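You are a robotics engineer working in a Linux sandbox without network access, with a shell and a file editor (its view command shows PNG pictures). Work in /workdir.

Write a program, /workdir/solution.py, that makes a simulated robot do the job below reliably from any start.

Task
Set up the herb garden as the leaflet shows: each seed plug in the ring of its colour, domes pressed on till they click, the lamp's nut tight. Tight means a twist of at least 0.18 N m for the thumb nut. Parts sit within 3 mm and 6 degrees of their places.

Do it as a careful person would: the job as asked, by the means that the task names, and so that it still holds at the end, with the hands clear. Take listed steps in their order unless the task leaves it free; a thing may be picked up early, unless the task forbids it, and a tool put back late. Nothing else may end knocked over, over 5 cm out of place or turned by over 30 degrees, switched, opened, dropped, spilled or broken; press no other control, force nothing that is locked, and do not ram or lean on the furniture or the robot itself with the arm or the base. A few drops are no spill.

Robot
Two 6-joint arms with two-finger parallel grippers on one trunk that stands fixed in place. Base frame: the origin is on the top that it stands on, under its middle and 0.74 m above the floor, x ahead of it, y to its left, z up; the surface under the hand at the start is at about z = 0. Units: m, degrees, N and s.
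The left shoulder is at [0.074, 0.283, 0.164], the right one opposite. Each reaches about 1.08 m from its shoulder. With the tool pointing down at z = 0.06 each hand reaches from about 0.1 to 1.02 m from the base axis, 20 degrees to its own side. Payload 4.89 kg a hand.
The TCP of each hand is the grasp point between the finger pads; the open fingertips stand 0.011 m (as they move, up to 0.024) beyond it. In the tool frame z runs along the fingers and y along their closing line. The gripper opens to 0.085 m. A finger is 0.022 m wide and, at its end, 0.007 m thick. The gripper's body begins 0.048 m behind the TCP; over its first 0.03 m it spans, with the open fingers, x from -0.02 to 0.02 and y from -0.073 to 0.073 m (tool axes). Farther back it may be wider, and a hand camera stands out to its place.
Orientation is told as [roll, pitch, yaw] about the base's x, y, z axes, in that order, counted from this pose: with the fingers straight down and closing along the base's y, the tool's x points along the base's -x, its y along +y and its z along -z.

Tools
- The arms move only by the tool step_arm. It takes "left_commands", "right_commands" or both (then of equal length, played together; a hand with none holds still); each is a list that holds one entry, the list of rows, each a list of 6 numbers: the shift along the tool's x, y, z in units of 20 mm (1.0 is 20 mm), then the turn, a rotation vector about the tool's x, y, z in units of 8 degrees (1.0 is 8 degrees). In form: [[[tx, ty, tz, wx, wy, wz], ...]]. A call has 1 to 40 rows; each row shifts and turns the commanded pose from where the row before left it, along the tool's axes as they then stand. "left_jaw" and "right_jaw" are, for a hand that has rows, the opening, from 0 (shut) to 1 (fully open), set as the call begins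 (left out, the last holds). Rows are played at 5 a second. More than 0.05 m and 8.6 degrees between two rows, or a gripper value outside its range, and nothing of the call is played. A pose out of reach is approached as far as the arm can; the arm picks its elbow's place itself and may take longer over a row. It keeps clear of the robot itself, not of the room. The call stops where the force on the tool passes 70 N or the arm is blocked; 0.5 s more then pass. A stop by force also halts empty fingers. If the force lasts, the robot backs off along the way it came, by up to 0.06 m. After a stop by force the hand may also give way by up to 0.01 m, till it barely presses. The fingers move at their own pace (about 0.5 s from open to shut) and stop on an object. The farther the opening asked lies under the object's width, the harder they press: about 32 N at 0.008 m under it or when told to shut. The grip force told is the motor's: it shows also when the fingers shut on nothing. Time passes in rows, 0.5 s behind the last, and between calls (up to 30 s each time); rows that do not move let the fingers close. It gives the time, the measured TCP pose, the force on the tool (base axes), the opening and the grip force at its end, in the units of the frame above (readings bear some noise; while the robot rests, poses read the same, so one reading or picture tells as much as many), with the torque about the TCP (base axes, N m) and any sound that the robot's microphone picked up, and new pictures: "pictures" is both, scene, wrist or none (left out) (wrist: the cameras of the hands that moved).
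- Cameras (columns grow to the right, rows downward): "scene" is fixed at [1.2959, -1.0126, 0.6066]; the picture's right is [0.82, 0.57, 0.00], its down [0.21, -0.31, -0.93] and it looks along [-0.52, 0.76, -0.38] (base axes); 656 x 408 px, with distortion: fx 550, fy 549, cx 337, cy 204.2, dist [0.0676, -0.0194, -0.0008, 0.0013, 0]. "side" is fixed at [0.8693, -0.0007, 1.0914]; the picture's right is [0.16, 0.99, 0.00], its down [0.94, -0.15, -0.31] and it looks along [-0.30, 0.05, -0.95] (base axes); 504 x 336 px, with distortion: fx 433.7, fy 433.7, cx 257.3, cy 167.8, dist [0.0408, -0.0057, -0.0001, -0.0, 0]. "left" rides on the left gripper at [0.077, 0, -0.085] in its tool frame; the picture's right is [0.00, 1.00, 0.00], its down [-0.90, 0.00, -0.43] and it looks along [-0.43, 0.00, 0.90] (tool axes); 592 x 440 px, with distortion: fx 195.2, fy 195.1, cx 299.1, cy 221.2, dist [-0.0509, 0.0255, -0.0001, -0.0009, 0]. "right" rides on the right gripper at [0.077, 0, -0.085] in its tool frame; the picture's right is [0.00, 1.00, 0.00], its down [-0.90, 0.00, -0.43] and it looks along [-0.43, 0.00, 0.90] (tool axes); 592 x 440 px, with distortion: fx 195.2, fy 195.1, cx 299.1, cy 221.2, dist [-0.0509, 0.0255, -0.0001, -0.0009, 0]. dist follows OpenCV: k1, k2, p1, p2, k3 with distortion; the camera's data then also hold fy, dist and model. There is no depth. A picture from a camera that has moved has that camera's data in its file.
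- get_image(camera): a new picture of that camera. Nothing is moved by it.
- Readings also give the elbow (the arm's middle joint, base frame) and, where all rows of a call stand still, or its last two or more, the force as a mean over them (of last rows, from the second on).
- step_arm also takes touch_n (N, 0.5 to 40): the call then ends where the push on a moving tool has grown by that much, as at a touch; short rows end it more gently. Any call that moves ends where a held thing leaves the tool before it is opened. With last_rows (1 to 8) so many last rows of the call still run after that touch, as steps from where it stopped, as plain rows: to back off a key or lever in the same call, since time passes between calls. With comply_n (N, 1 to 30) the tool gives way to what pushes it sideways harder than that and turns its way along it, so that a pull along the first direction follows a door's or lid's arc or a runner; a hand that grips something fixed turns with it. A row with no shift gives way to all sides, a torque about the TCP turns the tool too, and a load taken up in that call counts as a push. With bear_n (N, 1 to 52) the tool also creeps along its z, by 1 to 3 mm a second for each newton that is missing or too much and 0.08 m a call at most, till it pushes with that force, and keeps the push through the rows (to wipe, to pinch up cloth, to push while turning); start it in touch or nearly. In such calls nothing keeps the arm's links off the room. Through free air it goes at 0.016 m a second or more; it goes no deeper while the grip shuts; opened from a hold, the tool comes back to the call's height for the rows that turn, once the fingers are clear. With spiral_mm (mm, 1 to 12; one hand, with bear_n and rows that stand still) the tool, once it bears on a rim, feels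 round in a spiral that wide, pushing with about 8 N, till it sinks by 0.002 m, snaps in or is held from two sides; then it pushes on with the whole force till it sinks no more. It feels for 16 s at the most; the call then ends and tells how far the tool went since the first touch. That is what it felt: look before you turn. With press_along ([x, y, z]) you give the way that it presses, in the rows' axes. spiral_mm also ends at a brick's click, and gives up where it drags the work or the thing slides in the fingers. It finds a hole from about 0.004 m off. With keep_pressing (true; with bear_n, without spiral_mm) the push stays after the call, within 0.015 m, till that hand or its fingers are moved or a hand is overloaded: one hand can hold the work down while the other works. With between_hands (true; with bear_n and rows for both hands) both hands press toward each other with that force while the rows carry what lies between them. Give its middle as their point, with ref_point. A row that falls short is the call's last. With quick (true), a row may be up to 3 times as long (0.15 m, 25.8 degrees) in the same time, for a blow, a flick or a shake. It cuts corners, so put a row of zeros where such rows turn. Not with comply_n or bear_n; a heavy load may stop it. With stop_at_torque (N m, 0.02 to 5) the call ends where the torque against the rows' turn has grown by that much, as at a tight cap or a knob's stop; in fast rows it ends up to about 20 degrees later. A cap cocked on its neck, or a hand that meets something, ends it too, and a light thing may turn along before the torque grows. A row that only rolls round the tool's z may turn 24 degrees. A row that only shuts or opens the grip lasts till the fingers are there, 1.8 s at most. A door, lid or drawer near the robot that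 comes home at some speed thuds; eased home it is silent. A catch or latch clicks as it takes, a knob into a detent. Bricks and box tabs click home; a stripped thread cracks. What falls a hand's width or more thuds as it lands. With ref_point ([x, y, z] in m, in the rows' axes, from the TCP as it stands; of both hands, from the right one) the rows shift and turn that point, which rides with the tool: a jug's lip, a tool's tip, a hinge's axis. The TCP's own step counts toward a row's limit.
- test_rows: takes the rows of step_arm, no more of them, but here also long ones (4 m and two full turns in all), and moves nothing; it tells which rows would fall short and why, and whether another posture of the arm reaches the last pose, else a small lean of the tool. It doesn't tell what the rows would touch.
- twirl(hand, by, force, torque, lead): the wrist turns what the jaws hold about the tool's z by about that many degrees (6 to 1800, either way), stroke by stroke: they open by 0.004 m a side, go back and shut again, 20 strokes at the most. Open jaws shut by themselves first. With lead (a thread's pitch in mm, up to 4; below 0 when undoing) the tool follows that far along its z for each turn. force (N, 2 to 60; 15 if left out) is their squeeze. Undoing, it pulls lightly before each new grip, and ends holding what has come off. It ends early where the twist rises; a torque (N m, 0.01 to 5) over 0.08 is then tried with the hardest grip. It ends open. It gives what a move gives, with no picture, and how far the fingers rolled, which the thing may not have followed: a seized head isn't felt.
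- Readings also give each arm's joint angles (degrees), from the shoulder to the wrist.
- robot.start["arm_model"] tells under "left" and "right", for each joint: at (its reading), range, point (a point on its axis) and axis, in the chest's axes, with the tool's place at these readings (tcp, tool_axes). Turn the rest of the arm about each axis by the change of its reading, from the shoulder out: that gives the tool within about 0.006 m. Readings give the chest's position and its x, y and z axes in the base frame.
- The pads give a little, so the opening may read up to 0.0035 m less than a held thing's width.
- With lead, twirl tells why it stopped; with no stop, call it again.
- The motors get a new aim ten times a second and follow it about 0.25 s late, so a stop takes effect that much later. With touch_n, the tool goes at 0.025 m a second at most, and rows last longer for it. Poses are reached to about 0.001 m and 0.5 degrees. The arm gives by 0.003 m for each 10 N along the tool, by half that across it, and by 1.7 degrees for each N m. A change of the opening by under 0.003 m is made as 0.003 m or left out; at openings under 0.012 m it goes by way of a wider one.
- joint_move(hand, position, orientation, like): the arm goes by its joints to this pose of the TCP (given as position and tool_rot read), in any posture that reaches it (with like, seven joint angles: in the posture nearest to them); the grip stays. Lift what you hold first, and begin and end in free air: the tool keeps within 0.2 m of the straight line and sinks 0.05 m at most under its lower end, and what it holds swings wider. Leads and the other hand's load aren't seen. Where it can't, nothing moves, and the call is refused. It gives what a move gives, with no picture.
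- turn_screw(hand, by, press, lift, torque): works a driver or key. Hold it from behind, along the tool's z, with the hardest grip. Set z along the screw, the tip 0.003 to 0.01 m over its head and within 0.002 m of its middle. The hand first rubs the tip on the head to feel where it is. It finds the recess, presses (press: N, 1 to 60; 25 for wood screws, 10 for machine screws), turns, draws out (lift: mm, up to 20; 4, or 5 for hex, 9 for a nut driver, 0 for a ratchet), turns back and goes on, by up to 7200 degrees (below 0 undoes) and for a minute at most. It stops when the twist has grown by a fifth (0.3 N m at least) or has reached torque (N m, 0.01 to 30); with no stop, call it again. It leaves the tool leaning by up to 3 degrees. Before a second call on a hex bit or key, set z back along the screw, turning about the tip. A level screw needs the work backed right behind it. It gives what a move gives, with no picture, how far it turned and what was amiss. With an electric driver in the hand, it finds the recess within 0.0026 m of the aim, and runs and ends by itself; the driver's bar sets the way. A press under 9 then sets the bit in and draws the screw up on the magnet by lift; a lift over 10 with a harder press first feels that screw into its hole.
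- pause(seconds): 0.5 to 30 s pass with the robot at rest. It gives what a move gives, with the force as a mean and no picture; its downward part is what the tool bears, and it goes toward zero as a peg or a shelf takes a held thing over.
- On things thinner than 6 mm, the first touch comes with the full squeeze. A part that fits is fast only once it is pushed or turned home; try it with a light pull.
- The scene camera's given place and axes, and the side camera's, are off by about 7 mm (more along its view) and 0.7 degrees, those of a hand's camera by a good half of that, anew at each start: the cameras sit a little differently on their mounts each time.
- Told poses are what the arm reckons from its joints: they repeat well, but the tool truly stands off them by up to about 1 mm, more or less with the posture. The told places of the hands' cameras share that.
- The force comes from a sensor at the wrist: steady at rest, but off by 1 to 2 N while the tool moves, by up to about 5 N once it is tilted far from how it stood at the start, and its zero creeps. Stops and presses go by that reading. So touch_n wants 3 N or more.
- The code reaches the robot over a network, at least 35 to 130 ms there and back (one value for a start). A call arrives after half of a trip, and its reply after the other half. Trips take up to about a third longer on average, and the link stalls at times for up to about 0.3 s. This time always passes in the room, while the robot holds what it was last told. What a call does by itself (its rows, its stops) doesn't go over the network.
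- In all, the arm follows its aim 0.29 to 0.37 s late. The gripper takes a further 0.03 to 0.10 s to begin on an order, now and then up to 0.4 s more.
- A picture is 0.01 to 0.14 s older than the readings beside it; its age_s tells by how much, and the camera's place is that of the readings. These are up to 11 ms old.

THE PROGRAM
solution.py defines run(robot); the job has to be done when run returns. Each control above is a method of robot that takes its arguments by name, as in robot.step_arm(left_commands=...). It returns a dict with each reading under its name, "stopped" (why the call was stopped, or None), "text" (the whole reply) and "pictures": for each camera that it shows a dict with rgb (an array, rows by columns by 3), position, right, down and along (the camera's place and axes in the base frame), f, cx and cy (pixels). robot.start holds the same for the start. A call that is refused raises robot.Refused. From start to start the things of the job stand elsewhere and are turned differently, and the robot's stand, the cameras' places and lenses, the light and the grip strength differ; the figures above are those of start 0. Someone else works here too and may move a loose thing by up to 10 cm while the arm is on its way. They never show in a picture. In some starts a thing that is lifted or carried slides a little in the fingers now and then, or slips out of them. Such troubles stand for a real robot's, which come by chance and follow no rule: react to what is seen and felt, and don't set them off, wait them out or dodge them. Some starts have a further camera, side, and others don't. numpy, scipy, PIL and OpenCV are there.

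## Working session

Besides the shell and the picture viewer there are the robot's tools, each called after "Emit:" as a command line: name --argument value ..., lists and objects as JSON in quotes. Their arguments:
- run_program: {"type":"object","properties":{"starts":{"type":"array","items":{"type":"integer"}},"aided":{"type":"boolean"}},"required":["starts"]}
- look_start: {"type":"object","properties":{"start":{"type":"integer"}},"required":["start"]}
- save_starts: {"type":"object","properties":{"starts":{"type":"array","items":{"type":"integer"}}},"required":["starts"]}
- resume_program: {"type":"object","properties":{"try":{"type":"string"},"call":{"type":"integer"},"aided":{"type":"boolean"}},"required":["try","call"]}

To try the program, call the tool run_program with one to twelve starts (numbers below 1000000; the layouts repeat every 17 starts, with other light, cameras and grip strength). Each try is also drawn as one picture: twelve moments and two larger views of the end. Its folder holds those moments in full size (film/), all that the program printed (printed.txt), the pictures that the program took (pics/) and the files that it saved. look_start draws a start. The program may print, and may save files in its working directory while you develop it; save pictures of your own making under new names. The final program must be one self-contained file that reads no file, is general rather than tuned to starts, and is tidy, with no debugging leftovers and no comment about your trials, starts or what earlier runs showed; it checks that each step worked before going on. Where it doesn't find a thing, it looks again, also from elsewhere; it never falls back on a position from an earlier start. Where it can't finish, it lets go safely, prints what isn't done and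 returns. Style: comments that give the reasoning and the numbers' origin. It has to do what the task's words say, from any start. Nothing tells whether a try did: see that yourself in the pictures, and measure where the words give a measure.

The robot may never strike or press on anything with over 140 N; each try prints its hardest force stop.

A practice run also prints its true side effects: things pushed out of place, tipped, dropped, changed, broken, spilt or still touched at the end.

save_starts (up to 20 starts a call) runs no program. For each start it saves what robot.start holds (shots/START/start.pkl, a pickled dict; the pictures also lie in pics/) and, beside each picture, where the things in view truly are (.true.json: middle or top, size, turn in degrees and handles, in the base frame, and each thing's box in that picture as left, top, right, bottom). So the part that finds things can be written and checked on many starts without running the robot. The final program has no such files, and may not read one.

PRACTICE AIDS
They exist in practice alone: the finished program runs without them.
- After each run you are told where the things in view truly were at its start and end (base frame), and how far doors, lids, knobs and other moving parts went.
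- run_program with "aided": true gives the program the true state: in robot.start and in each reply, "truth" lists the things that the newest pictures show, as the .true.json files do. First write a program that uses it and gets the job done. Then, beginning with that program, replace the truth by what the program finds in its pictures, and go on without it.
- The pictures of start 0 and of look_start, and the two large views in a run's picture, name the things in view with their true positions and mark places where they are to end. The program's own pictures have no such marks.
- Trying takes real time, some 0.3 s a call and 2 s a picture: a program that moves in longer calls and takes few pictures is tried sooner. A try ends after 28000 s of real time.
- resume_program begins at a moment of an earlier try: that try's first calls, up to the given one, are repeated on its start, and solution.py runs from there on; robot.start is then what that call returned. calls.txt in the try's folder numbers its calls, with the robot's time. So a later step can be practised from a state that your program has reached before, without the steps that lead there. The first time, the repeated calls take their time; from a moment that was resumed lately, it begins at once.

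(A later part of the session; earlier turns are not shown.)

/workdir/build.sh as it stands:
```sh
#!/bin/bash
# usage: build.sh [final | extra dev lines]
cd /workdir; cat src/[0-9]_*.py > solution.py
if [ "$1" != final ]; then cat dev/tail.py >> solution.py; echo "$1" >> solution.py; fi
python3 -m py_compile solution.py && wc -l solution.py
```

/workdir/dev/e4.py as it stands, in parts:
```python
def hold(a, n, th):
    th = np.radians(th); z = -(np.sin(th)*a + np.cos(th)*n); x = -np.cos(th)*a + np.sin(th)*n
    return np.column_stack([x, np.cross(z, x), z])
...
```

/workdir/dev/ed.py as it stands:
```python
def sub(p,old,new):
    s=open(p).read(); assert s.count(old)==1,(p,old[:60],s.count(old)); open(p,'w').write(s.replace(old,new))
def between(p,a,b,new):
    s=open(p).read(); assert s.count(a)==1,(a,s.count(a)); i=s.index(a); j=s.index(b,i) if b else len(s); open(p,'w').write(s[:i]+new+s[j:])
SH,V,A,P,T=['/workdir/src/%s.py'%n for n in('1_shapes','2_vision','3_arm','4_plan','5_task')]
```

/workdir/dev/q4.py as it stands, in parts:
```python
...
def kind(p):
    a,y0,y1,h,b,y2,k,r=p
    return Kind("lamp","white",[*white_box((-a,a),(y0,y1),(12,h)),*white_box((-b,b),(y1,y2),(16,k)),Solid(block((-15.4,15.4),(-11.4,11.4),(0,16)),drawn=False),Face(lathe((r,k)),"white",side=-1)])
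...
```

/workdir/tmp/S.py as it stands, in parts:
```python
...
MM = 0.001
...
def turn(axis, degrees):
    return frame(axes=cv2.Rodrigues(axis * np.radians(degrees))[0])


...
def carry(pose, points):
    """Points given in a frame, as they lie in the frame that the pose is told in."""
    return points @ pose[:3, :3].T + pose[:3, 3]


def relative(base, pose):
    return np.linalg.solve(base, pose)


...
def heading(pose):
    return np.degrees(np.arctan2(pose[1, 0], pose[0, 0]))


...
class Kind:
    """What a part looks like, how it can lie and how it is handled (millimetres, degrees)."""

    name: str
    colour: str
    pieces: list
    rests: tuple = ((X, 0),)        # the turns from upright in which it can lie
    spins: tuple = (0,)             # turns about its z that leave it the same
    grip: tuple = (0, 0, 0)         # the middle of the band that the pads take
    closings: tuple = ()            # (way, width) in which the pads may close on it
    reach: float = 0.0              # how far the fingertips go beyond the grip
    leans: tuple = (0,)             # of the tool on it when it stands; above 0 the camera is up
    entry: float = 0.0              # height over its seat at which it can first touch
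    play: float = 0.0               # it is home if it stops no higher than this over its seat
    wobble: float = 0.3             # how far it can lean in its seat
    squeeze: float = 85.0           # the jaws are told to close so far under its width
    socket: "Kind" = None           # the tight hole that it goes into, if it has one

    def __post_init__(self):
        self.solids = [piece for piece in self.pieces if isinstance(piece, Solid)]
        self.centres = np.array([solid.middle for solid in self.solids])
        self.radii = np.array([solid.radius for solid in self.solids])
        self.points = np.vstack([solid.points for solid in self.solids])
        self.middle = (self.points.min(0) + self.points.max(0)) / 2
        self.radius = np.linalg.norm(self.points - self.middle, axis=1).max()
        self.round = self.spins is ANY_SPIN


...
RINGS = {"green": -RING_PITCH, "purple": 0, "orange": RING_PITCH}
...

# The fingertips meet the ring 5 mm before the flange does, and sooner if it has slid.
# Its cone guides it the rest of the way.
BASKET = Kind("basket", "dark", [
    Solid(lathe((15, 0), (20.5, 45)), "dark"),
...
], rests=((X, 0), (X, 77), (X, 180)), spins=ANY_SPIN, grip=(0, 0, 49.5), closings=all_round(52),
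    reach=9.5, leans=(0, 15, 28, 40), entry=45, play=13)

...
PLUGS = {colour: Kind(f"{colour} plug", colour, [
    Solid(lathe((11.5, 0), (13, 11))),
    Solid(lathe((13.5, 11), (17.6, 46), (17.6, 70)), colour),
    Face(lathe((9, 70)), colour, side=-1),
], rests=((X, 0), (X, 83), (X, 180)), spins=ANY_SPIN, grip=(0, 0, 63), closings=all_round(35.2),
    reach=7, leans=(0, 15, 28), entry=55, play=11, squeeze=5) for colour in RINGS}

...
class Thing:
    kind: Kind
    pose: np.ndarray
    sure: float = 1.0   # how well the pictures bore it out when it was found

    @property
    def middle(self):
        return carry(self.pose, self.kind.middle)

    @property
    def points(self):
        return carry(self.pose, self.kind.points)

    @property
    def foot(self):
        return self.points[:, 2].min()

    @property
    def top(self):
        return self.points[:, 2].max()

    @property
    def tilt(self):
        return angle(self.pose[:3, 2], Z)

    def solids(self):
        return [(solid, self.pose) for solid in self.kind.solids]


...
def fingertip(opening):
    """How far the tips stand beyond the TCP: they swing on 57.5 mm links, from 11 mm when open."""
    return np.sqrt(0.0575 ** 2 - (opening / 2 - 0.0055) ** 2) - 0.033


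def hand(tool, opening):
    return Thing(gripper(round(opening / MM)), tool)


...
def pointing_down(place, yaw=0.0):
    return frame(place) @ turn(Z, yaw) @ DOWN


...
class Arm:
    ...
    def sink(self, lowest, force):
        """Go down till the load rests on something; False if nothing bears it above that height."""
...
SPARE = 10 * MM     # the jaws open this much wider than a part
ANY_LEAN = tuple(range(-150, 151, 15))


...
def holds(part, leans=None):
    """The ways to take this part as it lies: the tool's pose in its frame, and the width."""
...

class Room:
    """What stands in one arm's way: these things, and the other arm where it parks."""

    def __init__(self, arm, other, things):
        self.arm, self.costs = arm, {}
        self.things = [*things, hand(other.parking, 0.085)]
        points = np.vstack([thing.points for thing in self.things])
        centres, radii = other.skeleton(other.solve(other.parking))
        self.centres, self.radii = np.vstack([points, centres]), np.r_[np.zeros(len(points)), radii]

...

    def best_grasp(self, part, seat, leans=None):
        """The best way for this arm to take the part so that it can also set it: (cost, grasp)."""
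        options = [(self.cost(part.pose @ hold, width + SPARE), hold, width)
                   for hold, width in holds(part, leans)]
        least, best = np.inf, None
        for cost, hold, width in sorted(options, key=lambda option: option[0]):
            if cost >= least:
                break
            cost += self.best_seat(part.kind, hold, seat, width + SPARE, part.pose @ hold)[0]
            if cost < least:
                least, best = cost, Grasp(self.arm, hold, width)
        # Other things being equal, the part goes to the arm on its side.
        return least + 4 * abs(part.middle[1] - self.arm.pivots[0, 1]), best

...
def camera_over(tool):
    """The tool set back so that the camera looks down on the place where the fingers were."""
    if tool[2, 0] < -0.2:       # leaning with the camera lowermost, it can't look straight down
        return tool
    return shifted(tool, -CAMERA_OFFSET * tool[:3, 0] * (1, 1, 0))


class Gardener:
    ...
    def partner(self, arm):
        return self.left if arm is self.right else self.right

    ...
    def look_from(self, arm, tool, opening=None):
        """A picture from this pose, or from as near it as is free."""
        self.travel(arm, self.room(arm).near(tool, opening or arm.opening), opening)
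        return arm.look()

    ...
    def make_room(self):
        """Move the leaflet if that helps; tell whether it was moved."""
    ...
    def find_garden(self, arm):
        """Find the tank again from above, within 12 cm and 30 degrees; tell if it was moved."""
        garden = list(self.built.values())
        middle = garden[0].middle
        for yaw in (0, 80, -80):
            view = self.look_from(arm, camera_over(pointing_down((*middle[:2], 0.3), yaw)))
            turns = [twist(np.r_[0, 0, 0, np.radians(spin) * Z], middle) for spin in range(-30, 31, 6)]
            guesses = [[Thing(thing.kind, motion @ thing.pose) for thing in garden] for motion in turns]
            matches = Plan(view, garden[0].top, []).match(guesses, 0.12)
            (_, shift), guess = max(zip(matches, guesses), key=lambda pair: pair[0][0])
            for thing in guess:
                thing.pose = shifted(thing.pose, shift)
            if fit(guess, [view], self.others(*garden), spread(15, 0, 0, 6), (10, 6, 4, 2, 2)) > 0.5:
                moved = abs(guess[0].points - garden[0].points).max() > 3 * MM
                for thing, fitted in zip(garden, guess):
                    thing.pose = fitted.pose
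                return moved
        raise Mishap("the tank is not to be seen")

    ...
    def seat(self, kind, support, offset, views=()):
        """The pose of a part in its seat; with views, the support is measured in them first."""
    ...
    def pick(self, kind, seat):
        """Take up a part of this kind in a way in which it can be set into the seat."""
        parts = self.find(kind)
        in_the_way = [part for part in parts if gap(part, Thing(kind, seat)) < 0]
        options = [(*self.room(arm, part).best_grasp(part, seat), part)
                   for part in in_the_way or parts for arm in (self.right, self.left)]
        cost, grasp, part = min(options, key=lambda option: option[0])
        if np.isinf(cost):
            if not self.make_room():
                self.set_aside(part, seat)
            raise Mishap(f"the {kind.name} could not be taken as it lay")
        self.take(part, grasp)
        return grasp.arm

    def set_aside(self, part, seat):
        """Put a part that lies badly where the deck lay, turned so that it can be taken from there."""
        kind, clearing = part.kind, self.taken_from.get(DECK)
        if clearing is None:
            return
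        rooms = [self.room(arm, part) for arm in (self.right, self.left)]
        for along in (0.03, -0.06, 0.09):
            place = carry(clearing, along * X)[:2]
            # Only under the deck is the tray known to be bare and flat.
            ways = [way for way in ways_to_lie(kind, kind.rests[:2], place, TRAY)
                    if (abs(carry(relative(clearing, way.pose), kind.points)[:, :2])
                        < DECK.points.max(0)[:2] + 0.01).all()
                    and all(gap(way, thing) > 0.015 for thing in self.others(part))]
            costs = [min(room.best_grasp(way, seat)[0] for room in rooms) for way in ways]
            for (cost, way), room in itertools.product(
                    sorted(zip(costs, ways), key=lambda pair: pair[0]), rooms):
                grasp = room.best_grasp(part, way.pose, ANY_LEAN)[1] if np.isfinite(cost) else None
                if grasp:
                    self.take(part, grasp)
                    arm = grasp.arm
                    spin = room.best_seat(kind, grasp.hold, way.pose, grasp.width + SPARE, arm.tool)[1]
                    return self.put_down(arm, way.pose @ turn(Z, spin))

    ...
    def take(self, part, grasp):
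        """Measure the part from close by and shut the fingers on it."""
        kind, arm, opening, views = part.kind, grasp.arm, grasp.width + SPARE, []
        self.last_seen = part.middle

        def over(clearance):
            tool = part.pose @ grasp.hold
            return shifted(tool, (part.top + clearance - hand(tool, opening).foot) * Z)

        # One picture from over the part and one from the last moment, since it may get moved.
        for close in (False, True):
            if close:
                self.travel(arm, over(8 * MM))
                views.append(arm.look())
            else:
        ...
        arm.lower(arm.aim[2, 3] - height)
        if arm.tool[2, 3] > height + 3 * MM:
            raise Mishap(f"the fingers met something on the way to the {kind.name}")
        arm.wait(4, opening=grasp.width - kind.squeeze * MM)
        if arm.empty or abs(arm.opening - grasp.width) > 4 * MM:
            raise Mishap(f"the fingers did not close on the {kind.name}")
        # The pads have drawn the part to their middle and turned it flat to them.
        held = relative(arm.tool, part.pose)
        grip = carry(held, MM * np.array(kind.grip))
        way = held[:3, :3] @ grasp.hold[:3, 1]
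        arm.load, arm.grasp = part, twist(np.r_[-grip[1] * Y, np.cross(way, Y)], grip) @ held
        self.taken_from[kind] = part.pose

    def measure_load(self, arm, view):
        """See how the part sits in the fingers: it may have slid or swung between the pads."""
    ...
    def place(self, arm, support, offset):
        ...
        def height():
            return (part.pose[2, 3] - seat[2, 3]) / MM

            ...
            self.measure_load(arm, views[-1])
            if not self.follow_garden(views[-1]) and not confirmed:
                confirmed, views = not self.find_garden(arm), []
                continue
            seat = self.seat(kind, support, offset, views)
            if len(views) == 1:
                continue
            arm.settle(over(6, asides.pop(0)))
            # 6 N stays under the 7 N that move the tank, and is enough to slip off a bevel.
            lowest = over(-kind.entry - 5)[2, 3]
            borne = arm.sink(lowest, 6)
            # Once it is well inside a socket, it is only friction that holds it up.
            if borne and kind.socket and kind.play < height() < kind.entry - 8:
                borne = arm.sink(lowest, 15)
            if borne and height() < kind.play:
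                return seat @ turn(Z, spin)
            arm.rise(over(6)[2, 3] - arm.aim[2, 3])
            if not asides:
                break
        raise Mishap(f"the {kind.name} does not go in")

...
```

```bash
cd /workdir/dev; cat ed.py; cat lie.py; cat p1.py | head -40; cat mkhook.py; sed -n '/^def ways_to_lie/,/^def search/p' ../src/2_vision.py
```

```text
def sub(p,old,new):
    s=open(p).read(); assert s.count(old)==1,(p,old[:60],s.count(old)); open(p,'w').write(s.replace(old,new))
def between(p,a,b,new):
    s=open(p).read(); assert s.count(a)==1,(a,s.count(a)); i=s.index(a); j=s.index(b,i) if b else len(s); open(p,'w').write(s[:i]+new+s[j:])
SH,V,A,P,T=['/workdir/src/%s.py'%n for n in('1_shapes','2_vision','3_arm','4_plan','5_task')]
"""planning for fallen parts in all layouts: lie.py layouts n"""
from p1 import *
import collections
C=collections.Counter()
for s in eval(sys.argv[1]):
    rng=np.random.default_rng(s)
    for case in range(int(sys.argv[2])):
        robot=types.SimpleNamespace(start=pickle.load(open(f'../shots/{s}/start.pkl','rb')))
        g=Gardener(robot); W=world(s); g.fixed=[W[-1]]; g.built={'tank':[t for t in W if t.kind is TANK][0]}; g.loose=[t for t in W[:-1] if t.kind is not TANK]
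        g.laid_out=[replace(t) for t in g.loose]
        p=g.better_place_for_leaflet()
        if p is not None: g.fixed[0].pose=p
        g.choose_parking()
        last,rest=[('orange plug',1),('orange plug',1),('orange basket',1),('orange basket',2),('orange dome',2),('post',0),('post',1),('thumb nut',1)][(case+s)%8 if len(sys.argv)<4 else int(sys.argv[3])]
        for name,kind,sup,off in sum(STEPS,[]):
            seat=g.seat(kind,g.built[sup],off); part=[t for t in g.loose if t.kind is kind][0]
            if name==last: break
            g.taken_from[kind]=part.pose; part.pose=seat; g.loose.remove(part); g.built[name]=part
        for _ in range(500):
            ways=list(ways_to_lie(kind,kind.rests[rest:rest+1],part.middle[:2]+rng.uniform(-.04,.04,2),TRAY)); w=ways[rng.integers(len(ways))]
            if all(gap(w,o)>.004 for o in g.others(part)): part.pose=w.pose; break
        note=[]
        def take(p,gr): gr.arm.grasp=np.linalg.inv(gr.hold); gr.arm.tool=p.pose@gr.hold; note.append('%s tilt %d'%(gr.arm.side[0],angle(gr.arm.tool[:3,2],-Z)))
        def put(arm,pose): part.pose=pose; note.append('-> %d'%part.tilt)
        g.take,g.put_down,g.make_room=take,put,lambda:False; t0=time.time(); ok=False
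        for k in range(2):
            try: g.pick(kind,seat); ok=True; break
            except Mishap:
                if not note: break
        print(s,last,rest,'OK' if ok else 'FAIL %s %s'%(desc(part),[(o.kind.name,round(gap(part,o)*1000)) for o in g.others(part) if gap(part,o)<.025]),note,'%.0fs'%(time.time()-t0),flush=True)
from t0 import *
names={'herb tank':TANK,'planting deck':DECK,'lamp post':POST,'grow lamp':LAMP,'net basket':BASKET,'basil seed plug':PLUGS['green'],'chive seed plug':PLUGS['purple'],'catnip seed plug':PLUGS['orange'],'clear dome':DOME,'thumb nut':NUT}
leaf=pickle.load(open('../tmp/leaf3.pkl','rb'))
def world(s):
    T=[]
    for t in json.load(open(f'/workdir/shots/{s}/pics/000_side.true.json'))['things']:
        k=names.get(t['name'])
        if not k: continue
        th=Thing(k,turn(Z,t['yaw']) if k is not POST else turn(Z,t["yaw"]+(90 if abs(np.sin(np.radians(t["yaw"])))>.7 else 0))@turn(X,90))
        if k is POST and th.pose[1,2]<0: th.pose=turn(Z,180)@th.pose
        th.pose[:3,3]=np.r_[np.array(t['centre'][:2])-th.middle[:2],t['foot_top_z'][0]-th.foot]; T.append(th)
    x,y,a=leaf[s]; T.append(Thing(LEAFLET,frame((x,y,0))@turn(Z,a)@frame((0,-.0965,0))))
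    return T
if __name__=='__main__':
  for s in map(int,sys.argv[1].split(',')):
    robot=types.SimpleNamespace(start=pickle.load(open(f'../shots/{s}/start.pkl','rb')))
    g=Gardener(robot); W=world(s); g.fixed=[W[-1]]; g.built={'tank':[t for t in W if t.kind is TANK][0]}; g.loose=[t for t in W[:-1] if t.kind is not TANK]
    t0=time.time(); g.choose_parking(); out=['park %s'%[a.parking[:3,3].round(2).tolist() for a in(g.right,g.left)]]
    for name,kind,sup,off in STEPS:
        seat=g.seat(g.built[sup],off)
        P=[t for t in g.loose if t.kind is kind]
        if not P: out.append(name+' MISSING'); g.built[name]=Thing(kind,seat); continue
        cost,gr,part=min([(*g.room(arm,p).best_grasp(p,seat),p) for p in P for arm in(g.right,g.left)],key=lambda o:o[0])
        if gr is None: out.append(name+' NONE')
        else:
            room=g.room(gr.arm,part); tool=part.pose@gr.hold; c2,spin=room.best_seat(kind,gr.hold,seat,gr.width+SPARE,tool); t2=seat@turn(Z,spin)@gr.hold; j1,j2=gr.arm.solve(tool),gr.arm.solve(t2)
            out.append('%s:%s c%.1f tilt%d j6 %d>%d L%d/%d'%(name[-5:],gr.arm.side[0],cost,angle(tool[:3,2],-Z),j1[5],j2[5],room.for_links(j1)*1000,room.for_links(j2)*1000)+('' if kind.round else ' cam%d'%angle(t2[:3,0]*(1,1,0),seat[:3,1])))
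        part.pose=seat; g.loose.remove(part); g.built[name]=part
    print(s,'tank yaw %d'%heading(g.built['tank'].pose),'%.1fs'%(time.time()-t0),' | '.join(out))
import pickle,sys
plan=eval(sys.argv[1])
table={tuple(round(float(x),4) for x in pickle.load(open(f'/workdir/shots/{s}/start.pkl','rb'))['left_position']):v for s,v in plan.items()}
print('''
_DROPS = %r
_take = Gardener.take
def _dropping(self, part, grasp):
    _take(self, part, grasp)
    todo = _DROPS.get(tuple(round(float(x), 4) for x in self.robot.start["left_position"]), {})
    if part.kind.name in todo:
        height, tilt = todo.pop(part.kind.name)
        arm = grasp.arm
        arm.rise(height)
        arm.follow(line(arm.aim, arm.aim @ turn(Y, tilt)))
        print("test drop of the", part.kind.name, height, tilt)
        for jaw in (min(1, (grasp.width + 0.012) / 0.085), arm.asked / 0.085):
            self.robot.step_arm(**{arm.side + "_commands": [[[0] * 6] * 3], arm.side + "_jaw": jaw})
        arm.wait(1)
Gardener.take = _dropping
TRIES = 5
''' % table)
def ways_to_lie(kind, rests, place, floor):
    """The kind at this place in these rests, in steps of turn that move its ends by 2 cm."""
    step = np.clip(np.degrees(0.02 / kind.radius), 8, 30)
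    for axis, tilt in rests:
        spins = [0] if kind.round and tilt % 180 == 0 else np.arange(0, 360, step)
        for spin in spins:
            thing = Thing(kind, turn(Z, spin) @ turn(axis, tilt))
            thing.pose[:3, 3] = *(place - thing.middle[:2]), floor - thing.foot
            yield thing


def search(kind, view, others, floor, fallen=False):
```

View /workdir/runs/020_start1005/film.png

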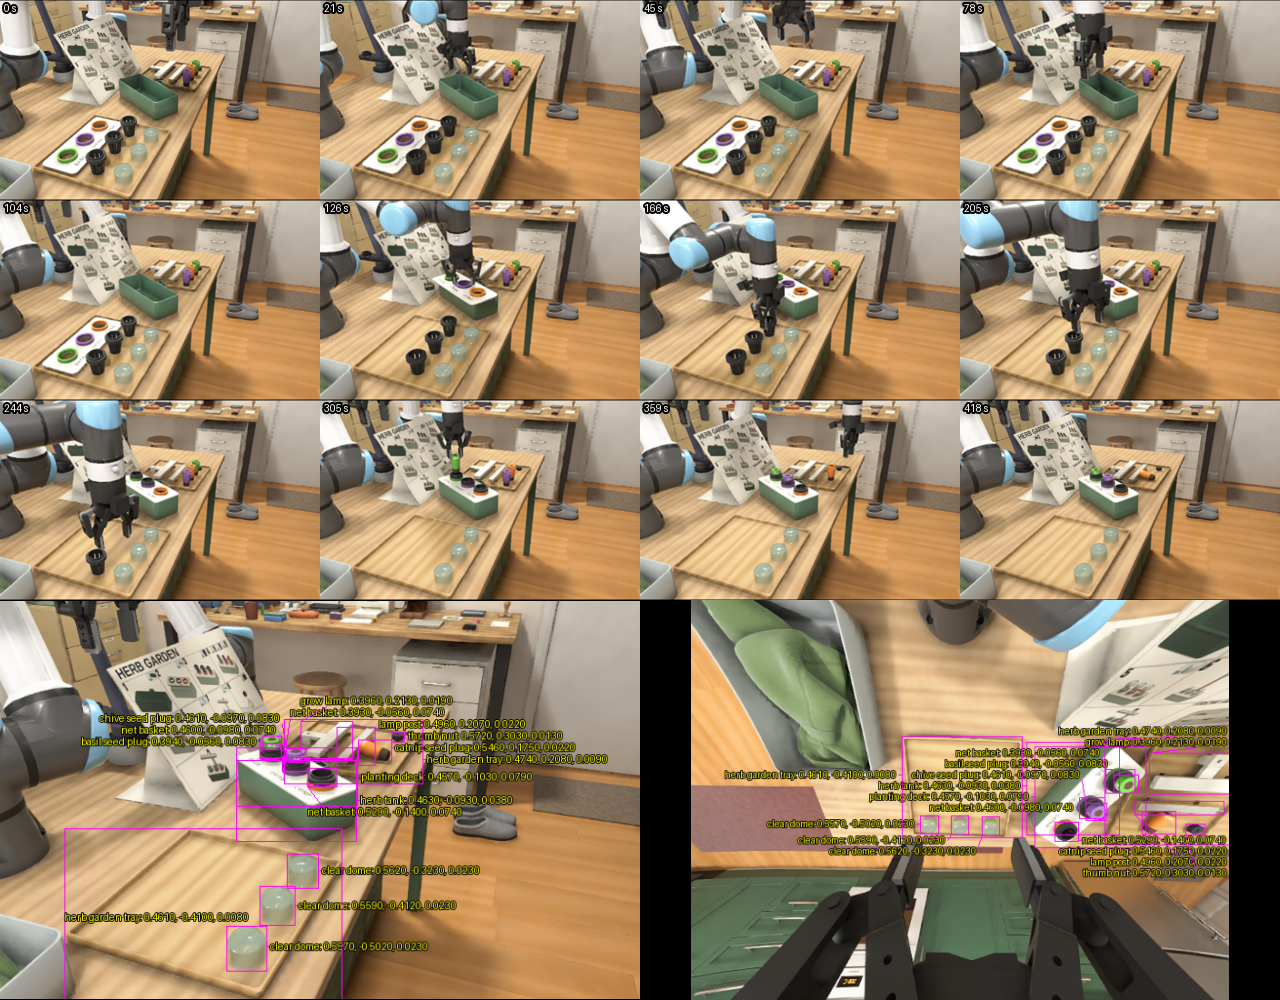

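```bash
cd /workdir/dev; cp -r ../src ../tmp/src_020; python3 - <<'E'
from ed import *
# 1. loose fits are let go with the fingertips clear of the rim
sub(SH,'''    socket: "Kind" = None           # the tight hole that it goes into, if it has one
''','''    socket: "Kind" = None           # the tight hole that it goes into, if it has one
    slides: bool = False            # whether it goes the last of its way by its own weight
''')
sub(SH,'''# The fingertips meet the ring 5 mm before the flange does, and sooner if it has slid.
# Its cone guides it the rest of the way.
''','''# The fingertips reach 5 mm below the flange, so it is let go over its seat.
# Its cone guides it the rest of the way.
''')
sub(SH,'''    reach=9.5, leans=(0, 15, 28, 40), entry=45, play=13)''','''    reach=9.5, leans=(0, 15, 28, 40), entry=45, play=16, slides=True)''')
sub(SH,'''    reach=7, leans=(0, 15, 28), entry=55, play=11, squeeze=5) for colour in RINGS}''',
'''    reach=7, leans=(0, 15, 28), entry=55, play=13, squeeze=5, slides=True) for colour in RINGS}''')
sub(T,'''            # 6 N stays under the 7 N that move the tank, and is enough to slip off a bevel.
            lowest = over(-kind.entry - 5)[2, 3]
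            borne = arm.sink(lowest, 6)
''','''            lowest = over(-kind.entry - 5)[2, 3]
            if kind.slides:     # fingertips that bear on a narrow rim can jam on it as they open
                lowest = support.top + 2.5 * MM + arm.tool[2, 3] - hand(arm.tool, arm.opening).foot
            # 6 N stays under the 7 N that move the tank, and is enough to slip off a bevel.
            borne = arm.sink(lowest, 6)
''')
sub(T,'''            if borne and height() < kind.play:
''','''            if (borne or kind.slides) and height() < kind.play:
''')
# 2. a part that was missed twice
sub(SH,'''    sure: float = 1.0   # how well the pictures bore it out when it was found
''','''    sure: float = 1.0   # how well the pictures bore it out when it was found
    missed: int = 0     # how often the fingers have failed to get it where it lies
''')
sub(T,'''        if np.isinf(cost):
            if not self.make_room():
                self.set_aside(part, seat)
''','''        if np.isinf(cost) or part.missed >= 2:
            part.missed = 0
            if not self.make_room():
                self.set_aside(part, seat)
''')
sub(T,'''        self.last_seen = part.middle

        def over(clearance):''','''        self.last_seen = part.middle
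        part.missed += 1        # till it is in the fingers

        def over(clearance):''')
sub(T,'''        grip = carry(held, MM * np.array(kind.grip))
''','''        grip = carry(held, grasp.hold[:3, 3])
''')
sub(T,'''        self.taken_from[kind] = part.pose

''','''        self.taken_from[kind], part.missed = part.pose, 0

''')
# 3. lengthwise
sub(P,'''class Room:
''','''def any_holds(part):
    """Holds that will do to move the part: at any lean, and by its two ends if it is short."""
    yield from holds(part, range(-150, 151, 15))
    length = np.ptp(part.kind.points[:, 2])
    if 45 < part.tilt < 135 and length + SPARE < 0.085:
        place = part.middle + (fingertip(length) - 7 * MM) * Z
        for yaw in (90, -90):
            tool = pointing_down(place, heading(part.pose @ turn(Y, -90)) + yaw)
            yield relative(part.pose, tool), length


class Room:
''')
sub(P,'''ANY_LEAN = tuple(range(-150, 151, 15))
''','')
sub(P,'''    def best_grasp(self, part, seat, leans=None):''','''    def best_grasp(self, part, seat, ways=holds):''')
sub(P,'''in holds(part, leans)]''','''in ways(part)]''')
sub(T,'''way.pose, ANY_LEAN)[1]''','''way.pose, any_holds)[1]''')
# 4. the other camera
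sub(T,'''        for yaw in (0, 80, -80):
            view = self.look_from(arm, camera_over(''','''        for looker, yaw in itertools.product((arm, self.partner(arm)), (0, 80, -80)):
            view = self.look_from(looker, camera_over(''')
E
for s in 'range(0,9)' 'range(9,17)'; do (python3 lie.py "$s" 3 0 > ../tmp/lie_${s:6:1}.txt 2>&1 &) ; done; sleep 330; cat ../tmp/lie_0.txt ../tmp/lie_9.txt
```

```text
0 orange plug 1 OK ['l tilt 53'] 1s
0 orange plug 1 OK ['l tilt 41'] 1s
0 orange plug 1 OK ['l tilt 29'] 1s
1 orange plug 1 OK ['l tilt 29'] 1s
1 orange plug 1 OK ['r tilt 8', '-> 0', 'r tilt 0'] 6s
1 orange plug 1 OK ['l tilt 29'] 0s
2 orange plug 1 OK ['l tilt 29'] 0s
2 orange plug 1 OK ['l tilt 29'] 1s
2 orange plug 1 OK ['l tilt 29'] 1s
3 orange plug 1 OK ['l tilt 29'] 1s
3 orange plug 1 OK ['l tilt 29'] 0s
3 orange plug 1 OK ['r tilt 7', '-> 0', 'r tilt 0'] 6s
4 orange plug 1 OK ['l tilt 29'] 1s
4 orange plug 1 OK ['r tilt 7', '-> 0', 'r tilt 0'] 6s
4 orange plug 1 OK ['l tilt 29'] 0s
5 orange plug 1 OK ['l tilt 53'] 1s
5 orange plug 1 OK ['l tilt 29'] 0s
5 orange plug 1 OK ['l tilt 29'] 0s
6 orange plug 1 OK ['l tilt 29'] 0s
6 orange plug 1 OK ['l tilt 53'] 1s
6 orange plug 1 OK ['r tilt 29'] 0s
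7 orange plug 1 OK ['l tilt 29'] 0s
7 orange plug 1 OK ['l tilt 53'] 1s
7 orange plug 1 OK ['l tilt 29'] 1s
8 orange plug 1 OK ['l tilt 29'] 0s
8 orange plug 1 OK ['l tilt 53'] 1s
8 orange plug 1 OK ['l tilt 29'] 1s
9 orange plug 1 OK ['l tilt 29'] 0s
9 orange plug 1 OK ['l tilt 29'] 0s
9 orange plug 1 OK ['r tilt 41'] 1s
10 orange plug 1 OK ['l tilt 41'] 1s
10 orange plug 1 OK ['r tilt 8', '-> 0', 'r tilt 0'] 6s
10 orange plug 1 OK ['r tilt 41'] 1s
11 orange plug 1 OK ['l tilt 29'] 1s
11 orange plug 1 OK ['l tilt 29'] 0s
11 orange plug 1 OK ['l tilt 29'] 1s
12 orange plug 1 OK ['l tilt 41'] 1s
12 orange plug 1 OK ['l tilt 29'] 0s
12 orange plug 1 OK ['l tilt 29'] 0s
13 orange plug 1 OK ['l tilt 29'] 1s
13 orange plug 1 OK ['l tilt 41'] 1s
13 orange plug 1 OK ['l tilt 29'] 1s
14 orange plug 1 OK ['l tilt 29'] 0s
14 orange plug 1 OK ['r tilt 41'] 1s
14 orange plug 1 OK ['l tilt 29'] 0s
15 orange plug 1 OK ['l tilt 53'] 1s
15 orange plug 1 OK ['l tilt 0', '-> 83', 'r tilt 53'] 5s
15 orange plug 1 OK ['l tilt 53'] 1s
16 orange plug 1 OK ['r tilt 29'] 0s
16 orange plug 1 OK ['l tilt 29'] 1s
16 orange plug 1 OK ['l tilt 41'] 0s
```

```bash
cd /workdir/dev; sed 's/if all(gap(w,o)>.004 for o in g.others(part))/if all(gap(w,o)>.001 for o in g.others(part)) and min(gap(w,o) for o in g.others(part))<.005/; s/range(500)/range(3000)/; s/uniform(-.04,.04,2)/uniform(-.06,.06,2)/' lie.py > lie2.py; (python3 lie2.py 'range(0,9)' 3 0 > ../tmp/lie_0.txt 2>&1 &); python3 lie2.py 'range(9,17)' 3 0 > ../tmp/lie_9.txt 2>&1; sleep 25; cat ../tmp/lie_0.txt ../tmp/lie_9.txt | cut -c1-170 | grep -v "OK \['[lr] tilt [0-9]*'\]"; cat ../tmp/lie_0.txt ../tmp/lie_9.txt | wc -l; grep -o "_DROPS = .*" ../runs/020_start1005/solution.py; cat ../runs/020_start1005/printed.txt
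```

```text
0 orange plug 1 OK ['l tilt 0', '-> 83', 'r tilt 53'] 4s
0 orange plug 1 OK ['l tilt 0', '-> 83', 'r tilt 53'] 4s
0 orange plug 1 OK ['l tilt 52', '-> 83', 'r tilt 29'] 4s
1 orange plug 1 FAIL orange plug (632.6 196.5 17.1) yaw -38.4 tilt 83.0 [('post', 4)] [] 10s
1 orange plug 1 FAIL orange plug (648.3 153.6 17.1) yaw -96.9 tilt 83.0 [('post', 5)] [] 11s
1 orange plug 1 FAIL orange plug (647.6 110.3 17.1) yaw -96.9 tilt 83.0 [('post', 3)] [] 11s
2 orange plug 1 FAIL orange plug (580.0 167.2 17.1) yaw -96.9 tilt 83.0 [('post', 3)] [] 11s
2 orange plug 1 OK ['r tilt 0', '-> 83', 'r tilt 41'] 5s
4 orange plug 1 FAIL orange plug (633.6 253.0 17.1) yaw -38.4 tilt 83.0 [('post', 5)] [] 11s
4 orange plug 1 FAIL orange plug (645.6 225.3 17.1) yaw -67.7 tilt 83.0 [('post', 2)] [] 10s
4 orange plug 1 FAIL orange plug (648.7 243.3 17.1) yaw -67.7 tilt 83.0 [('post', 5)] [] 10s
5 orange plug 1 OK ['r tilt 0', '-> 83', 'r tilt 53'] 5s
5 orange plug 1 OK ['r tilt 0', '-> 83', 'r tilt 53'] 5s
6 orange plug 1 FAIL orange plug (625.9 248.5 17.1) yaw -67.7 tilt 83.0 [('post', 2)] [] 11s
6 orange plug 1 OK ['r tilt 0', '-> 83', 'r tilt 53'] 4s
7 orange plug 1 FAIL orange plug (621.9 113.2 17.1) yaw -96.9 tilt 83.0 [('post', 2)] [] 11s
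7 orange plug 1 OK ['r tilt 0', '-> 83', 'r tilt 53'] 4s
8 orange plug 1 FAIL orange plug (651.4 160.0 17.1) yaw -96.9 tilt 83.0 [('post', 5)] [] 12s
9 orange plug 1 FAIL orange plug (612.2 265.5 17.1) yaw -38.4 tilt 83.0 [('post', 3)] [] 10s
9 orange plug 1 OK ['l tilt 0', '-> 83', 'r tilt 53'] 4s
9 orange plug 1 FAIL orange plug (627.1 240.0 17.1) yaw -126.1 tilt 83.0 [('post', 4)] [] 10s
10 orange plug 1 OK ['r tilt 0', '-> 83', 'r tilt 53'] 4s
11 orange plug 1 OK ['r tilt 0', '-> 83', 'r tilt 53'] 4s
11 orange plug 1 FAIL orange plug (615.3 265.8 17.1) yaw -38.4 tilt 83.0 [('post', 4)] [] 10s
12 orange plug 1 OK ['r tilt 0', '-> 83', 'r tilt 41'] 4s
12 orange plug 1 FAIL orange plug (595.5 178.8 17.1) yaw -67.7 tilt 83.0 [('post', 1)] [] 9s
12 orange plug 1 FAIL orange plug (586.8 184.1 17.1) yaw -38.4 tilt 83.0 [('post', 4)] [] 9s
14 orange plug 1 FAIL orange plug (621.1 249.5 17.1) yaw -67.7 tilt 83.0 [('post', 2)] [] 11s
15 orange plug 1 OK ['r tilt 0', '-> 83', 'r tilt 53'] 4s
15 orange plug 1 FAIL orange plug (621.0 250.3 17.1) yaw -67.7 tilt 83.0 [('post', 5)] [] 11s
15 orange plug 1 FAIL orange plug (607.4 295.5 17.1) yaw -38.4 tilt 83.0 [('post', 5)] [] 11s
16 orange plug 1 OK ['r tilt 0', '-> 83', 'r tilt 53'] 4s
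16 orange plug 1 FAIL orange plug (617.3 194.5 17.1) yaw -67.7 tilt 83.0 [('post', 3)] [] 11s
49
_DROPS = {(0.524, 0.2952, 0.3674): {'deck': (0.03, 0), 'nut': (0.1, 0)}, (0.6264, 0.2882, 0.2848): {'basket': (0.06, 35), 'lamp': (0.03, 0)}, (0.5922, 0.1429, 0.2837): {'basket': (0.12, 0), 'post': (0.1, 0)}, (0.4927, 0.2695, 0.3401): {'green plug': (0.05, 30), 'dome': (0.1, 0)}, (0.542, 0.1463, 0.288): {'purple plug': (0.1, 0), 'dome': (0.07, 45)}, (0.5451, 0.1331, 0.3355): {'orange plug': (0.05, -30), 'nut': (0.07, 45)}, (0.5261, 0.1946, 0.3498): {'basket': (0.06, -30), 'lamp': (0.1, 0)}, (0.55, 0.1096, 0.3): {'deck': (0.1, 0), 'purple plug': (0.04, 30)}, (0.5339, 0.1724, 0.3076): {'green plug': (0.15, 0), 'post': (0.05, 10)}}
[152] test drop of the orange plug 0.05 -30
[155] The orange plug has to be tried again: the orange plug is not in the fingers.
[160] The orange plug has to be tried again: the orange plug could not be taken as it lay.
[160] The orange plug has to be tried again: the orange plug could not be taken as it lay.
[160] The orange plug has to be tried again: the orange plug could not be taken as it lay.
[160] The orange plug has to be tried again: the orange plug could not be taken as it lay.
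[160] Gave up: the orange plug could not be fitted.
[161] Not done: orange plug, green dome, purple dome, orange dome, post, lamp, thumb nut.
[161] calls 161 cpu 128 wall 698
[161] steps ended at [53, 70, 89, 106, 125, 143]
```

```bash
cd /workdir/dev; python3 - <<'E'
from ed import *
between(P,'def any_holds(part):','class Room:','''def any_holds(part):
    """Holds that will do to move the part, though not to fit it."""
    yield from holds(part, range(-150, 151, 15))
    if part.kind in PLUGS.values() and 45 < part.tilt < 135:
        # A plug rolls till it meets something, which may leave only its foot or its ends free.
        along = heading(part.pose @ turn(Y, -90))
        for (yaw, height, width), half in itertools.product(((0, 24, 32.6), (90, 35, 70)), (0, 180)):
            place = carry(part.pose, height * MM * Z) + (fingertip(width * MM) - 5 * MM) * Z
            yield relative(part.pose, pointing_down(place, along + yaw + half)), width * MM


''')
E
(python3 lie2.py 'range(0,9)' 3 0 > ../tmp/lie_0.txt 2>&1 &); python3 lie2.py 'range(9,17)' 3 0 > ../tmp/lie_9.txt 2>&1; sleep 25; cat ../tmp/lie_0.txt ../tmp/lie_9.txt | cut -c1-170 | grep -v "OK \['[lr] tilt [0-9]*'" ; cat ../tmp/lie_0.txt ../tmp/lie_9.txt | wc -l
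```

```text
51
```

```bash
cd /workdir; ./build.sh "" && cd dev && timeout 400 python3 dry.py '[3,26]'
```

```text
1794 solution.py
3 None rows 1991 48s LEAF {'The herb garden is set up.': 1}
26 ('tank', [0.0, 0.03]) rows 1975 50s LEAF {'The herb garden is set up.': 1}
```

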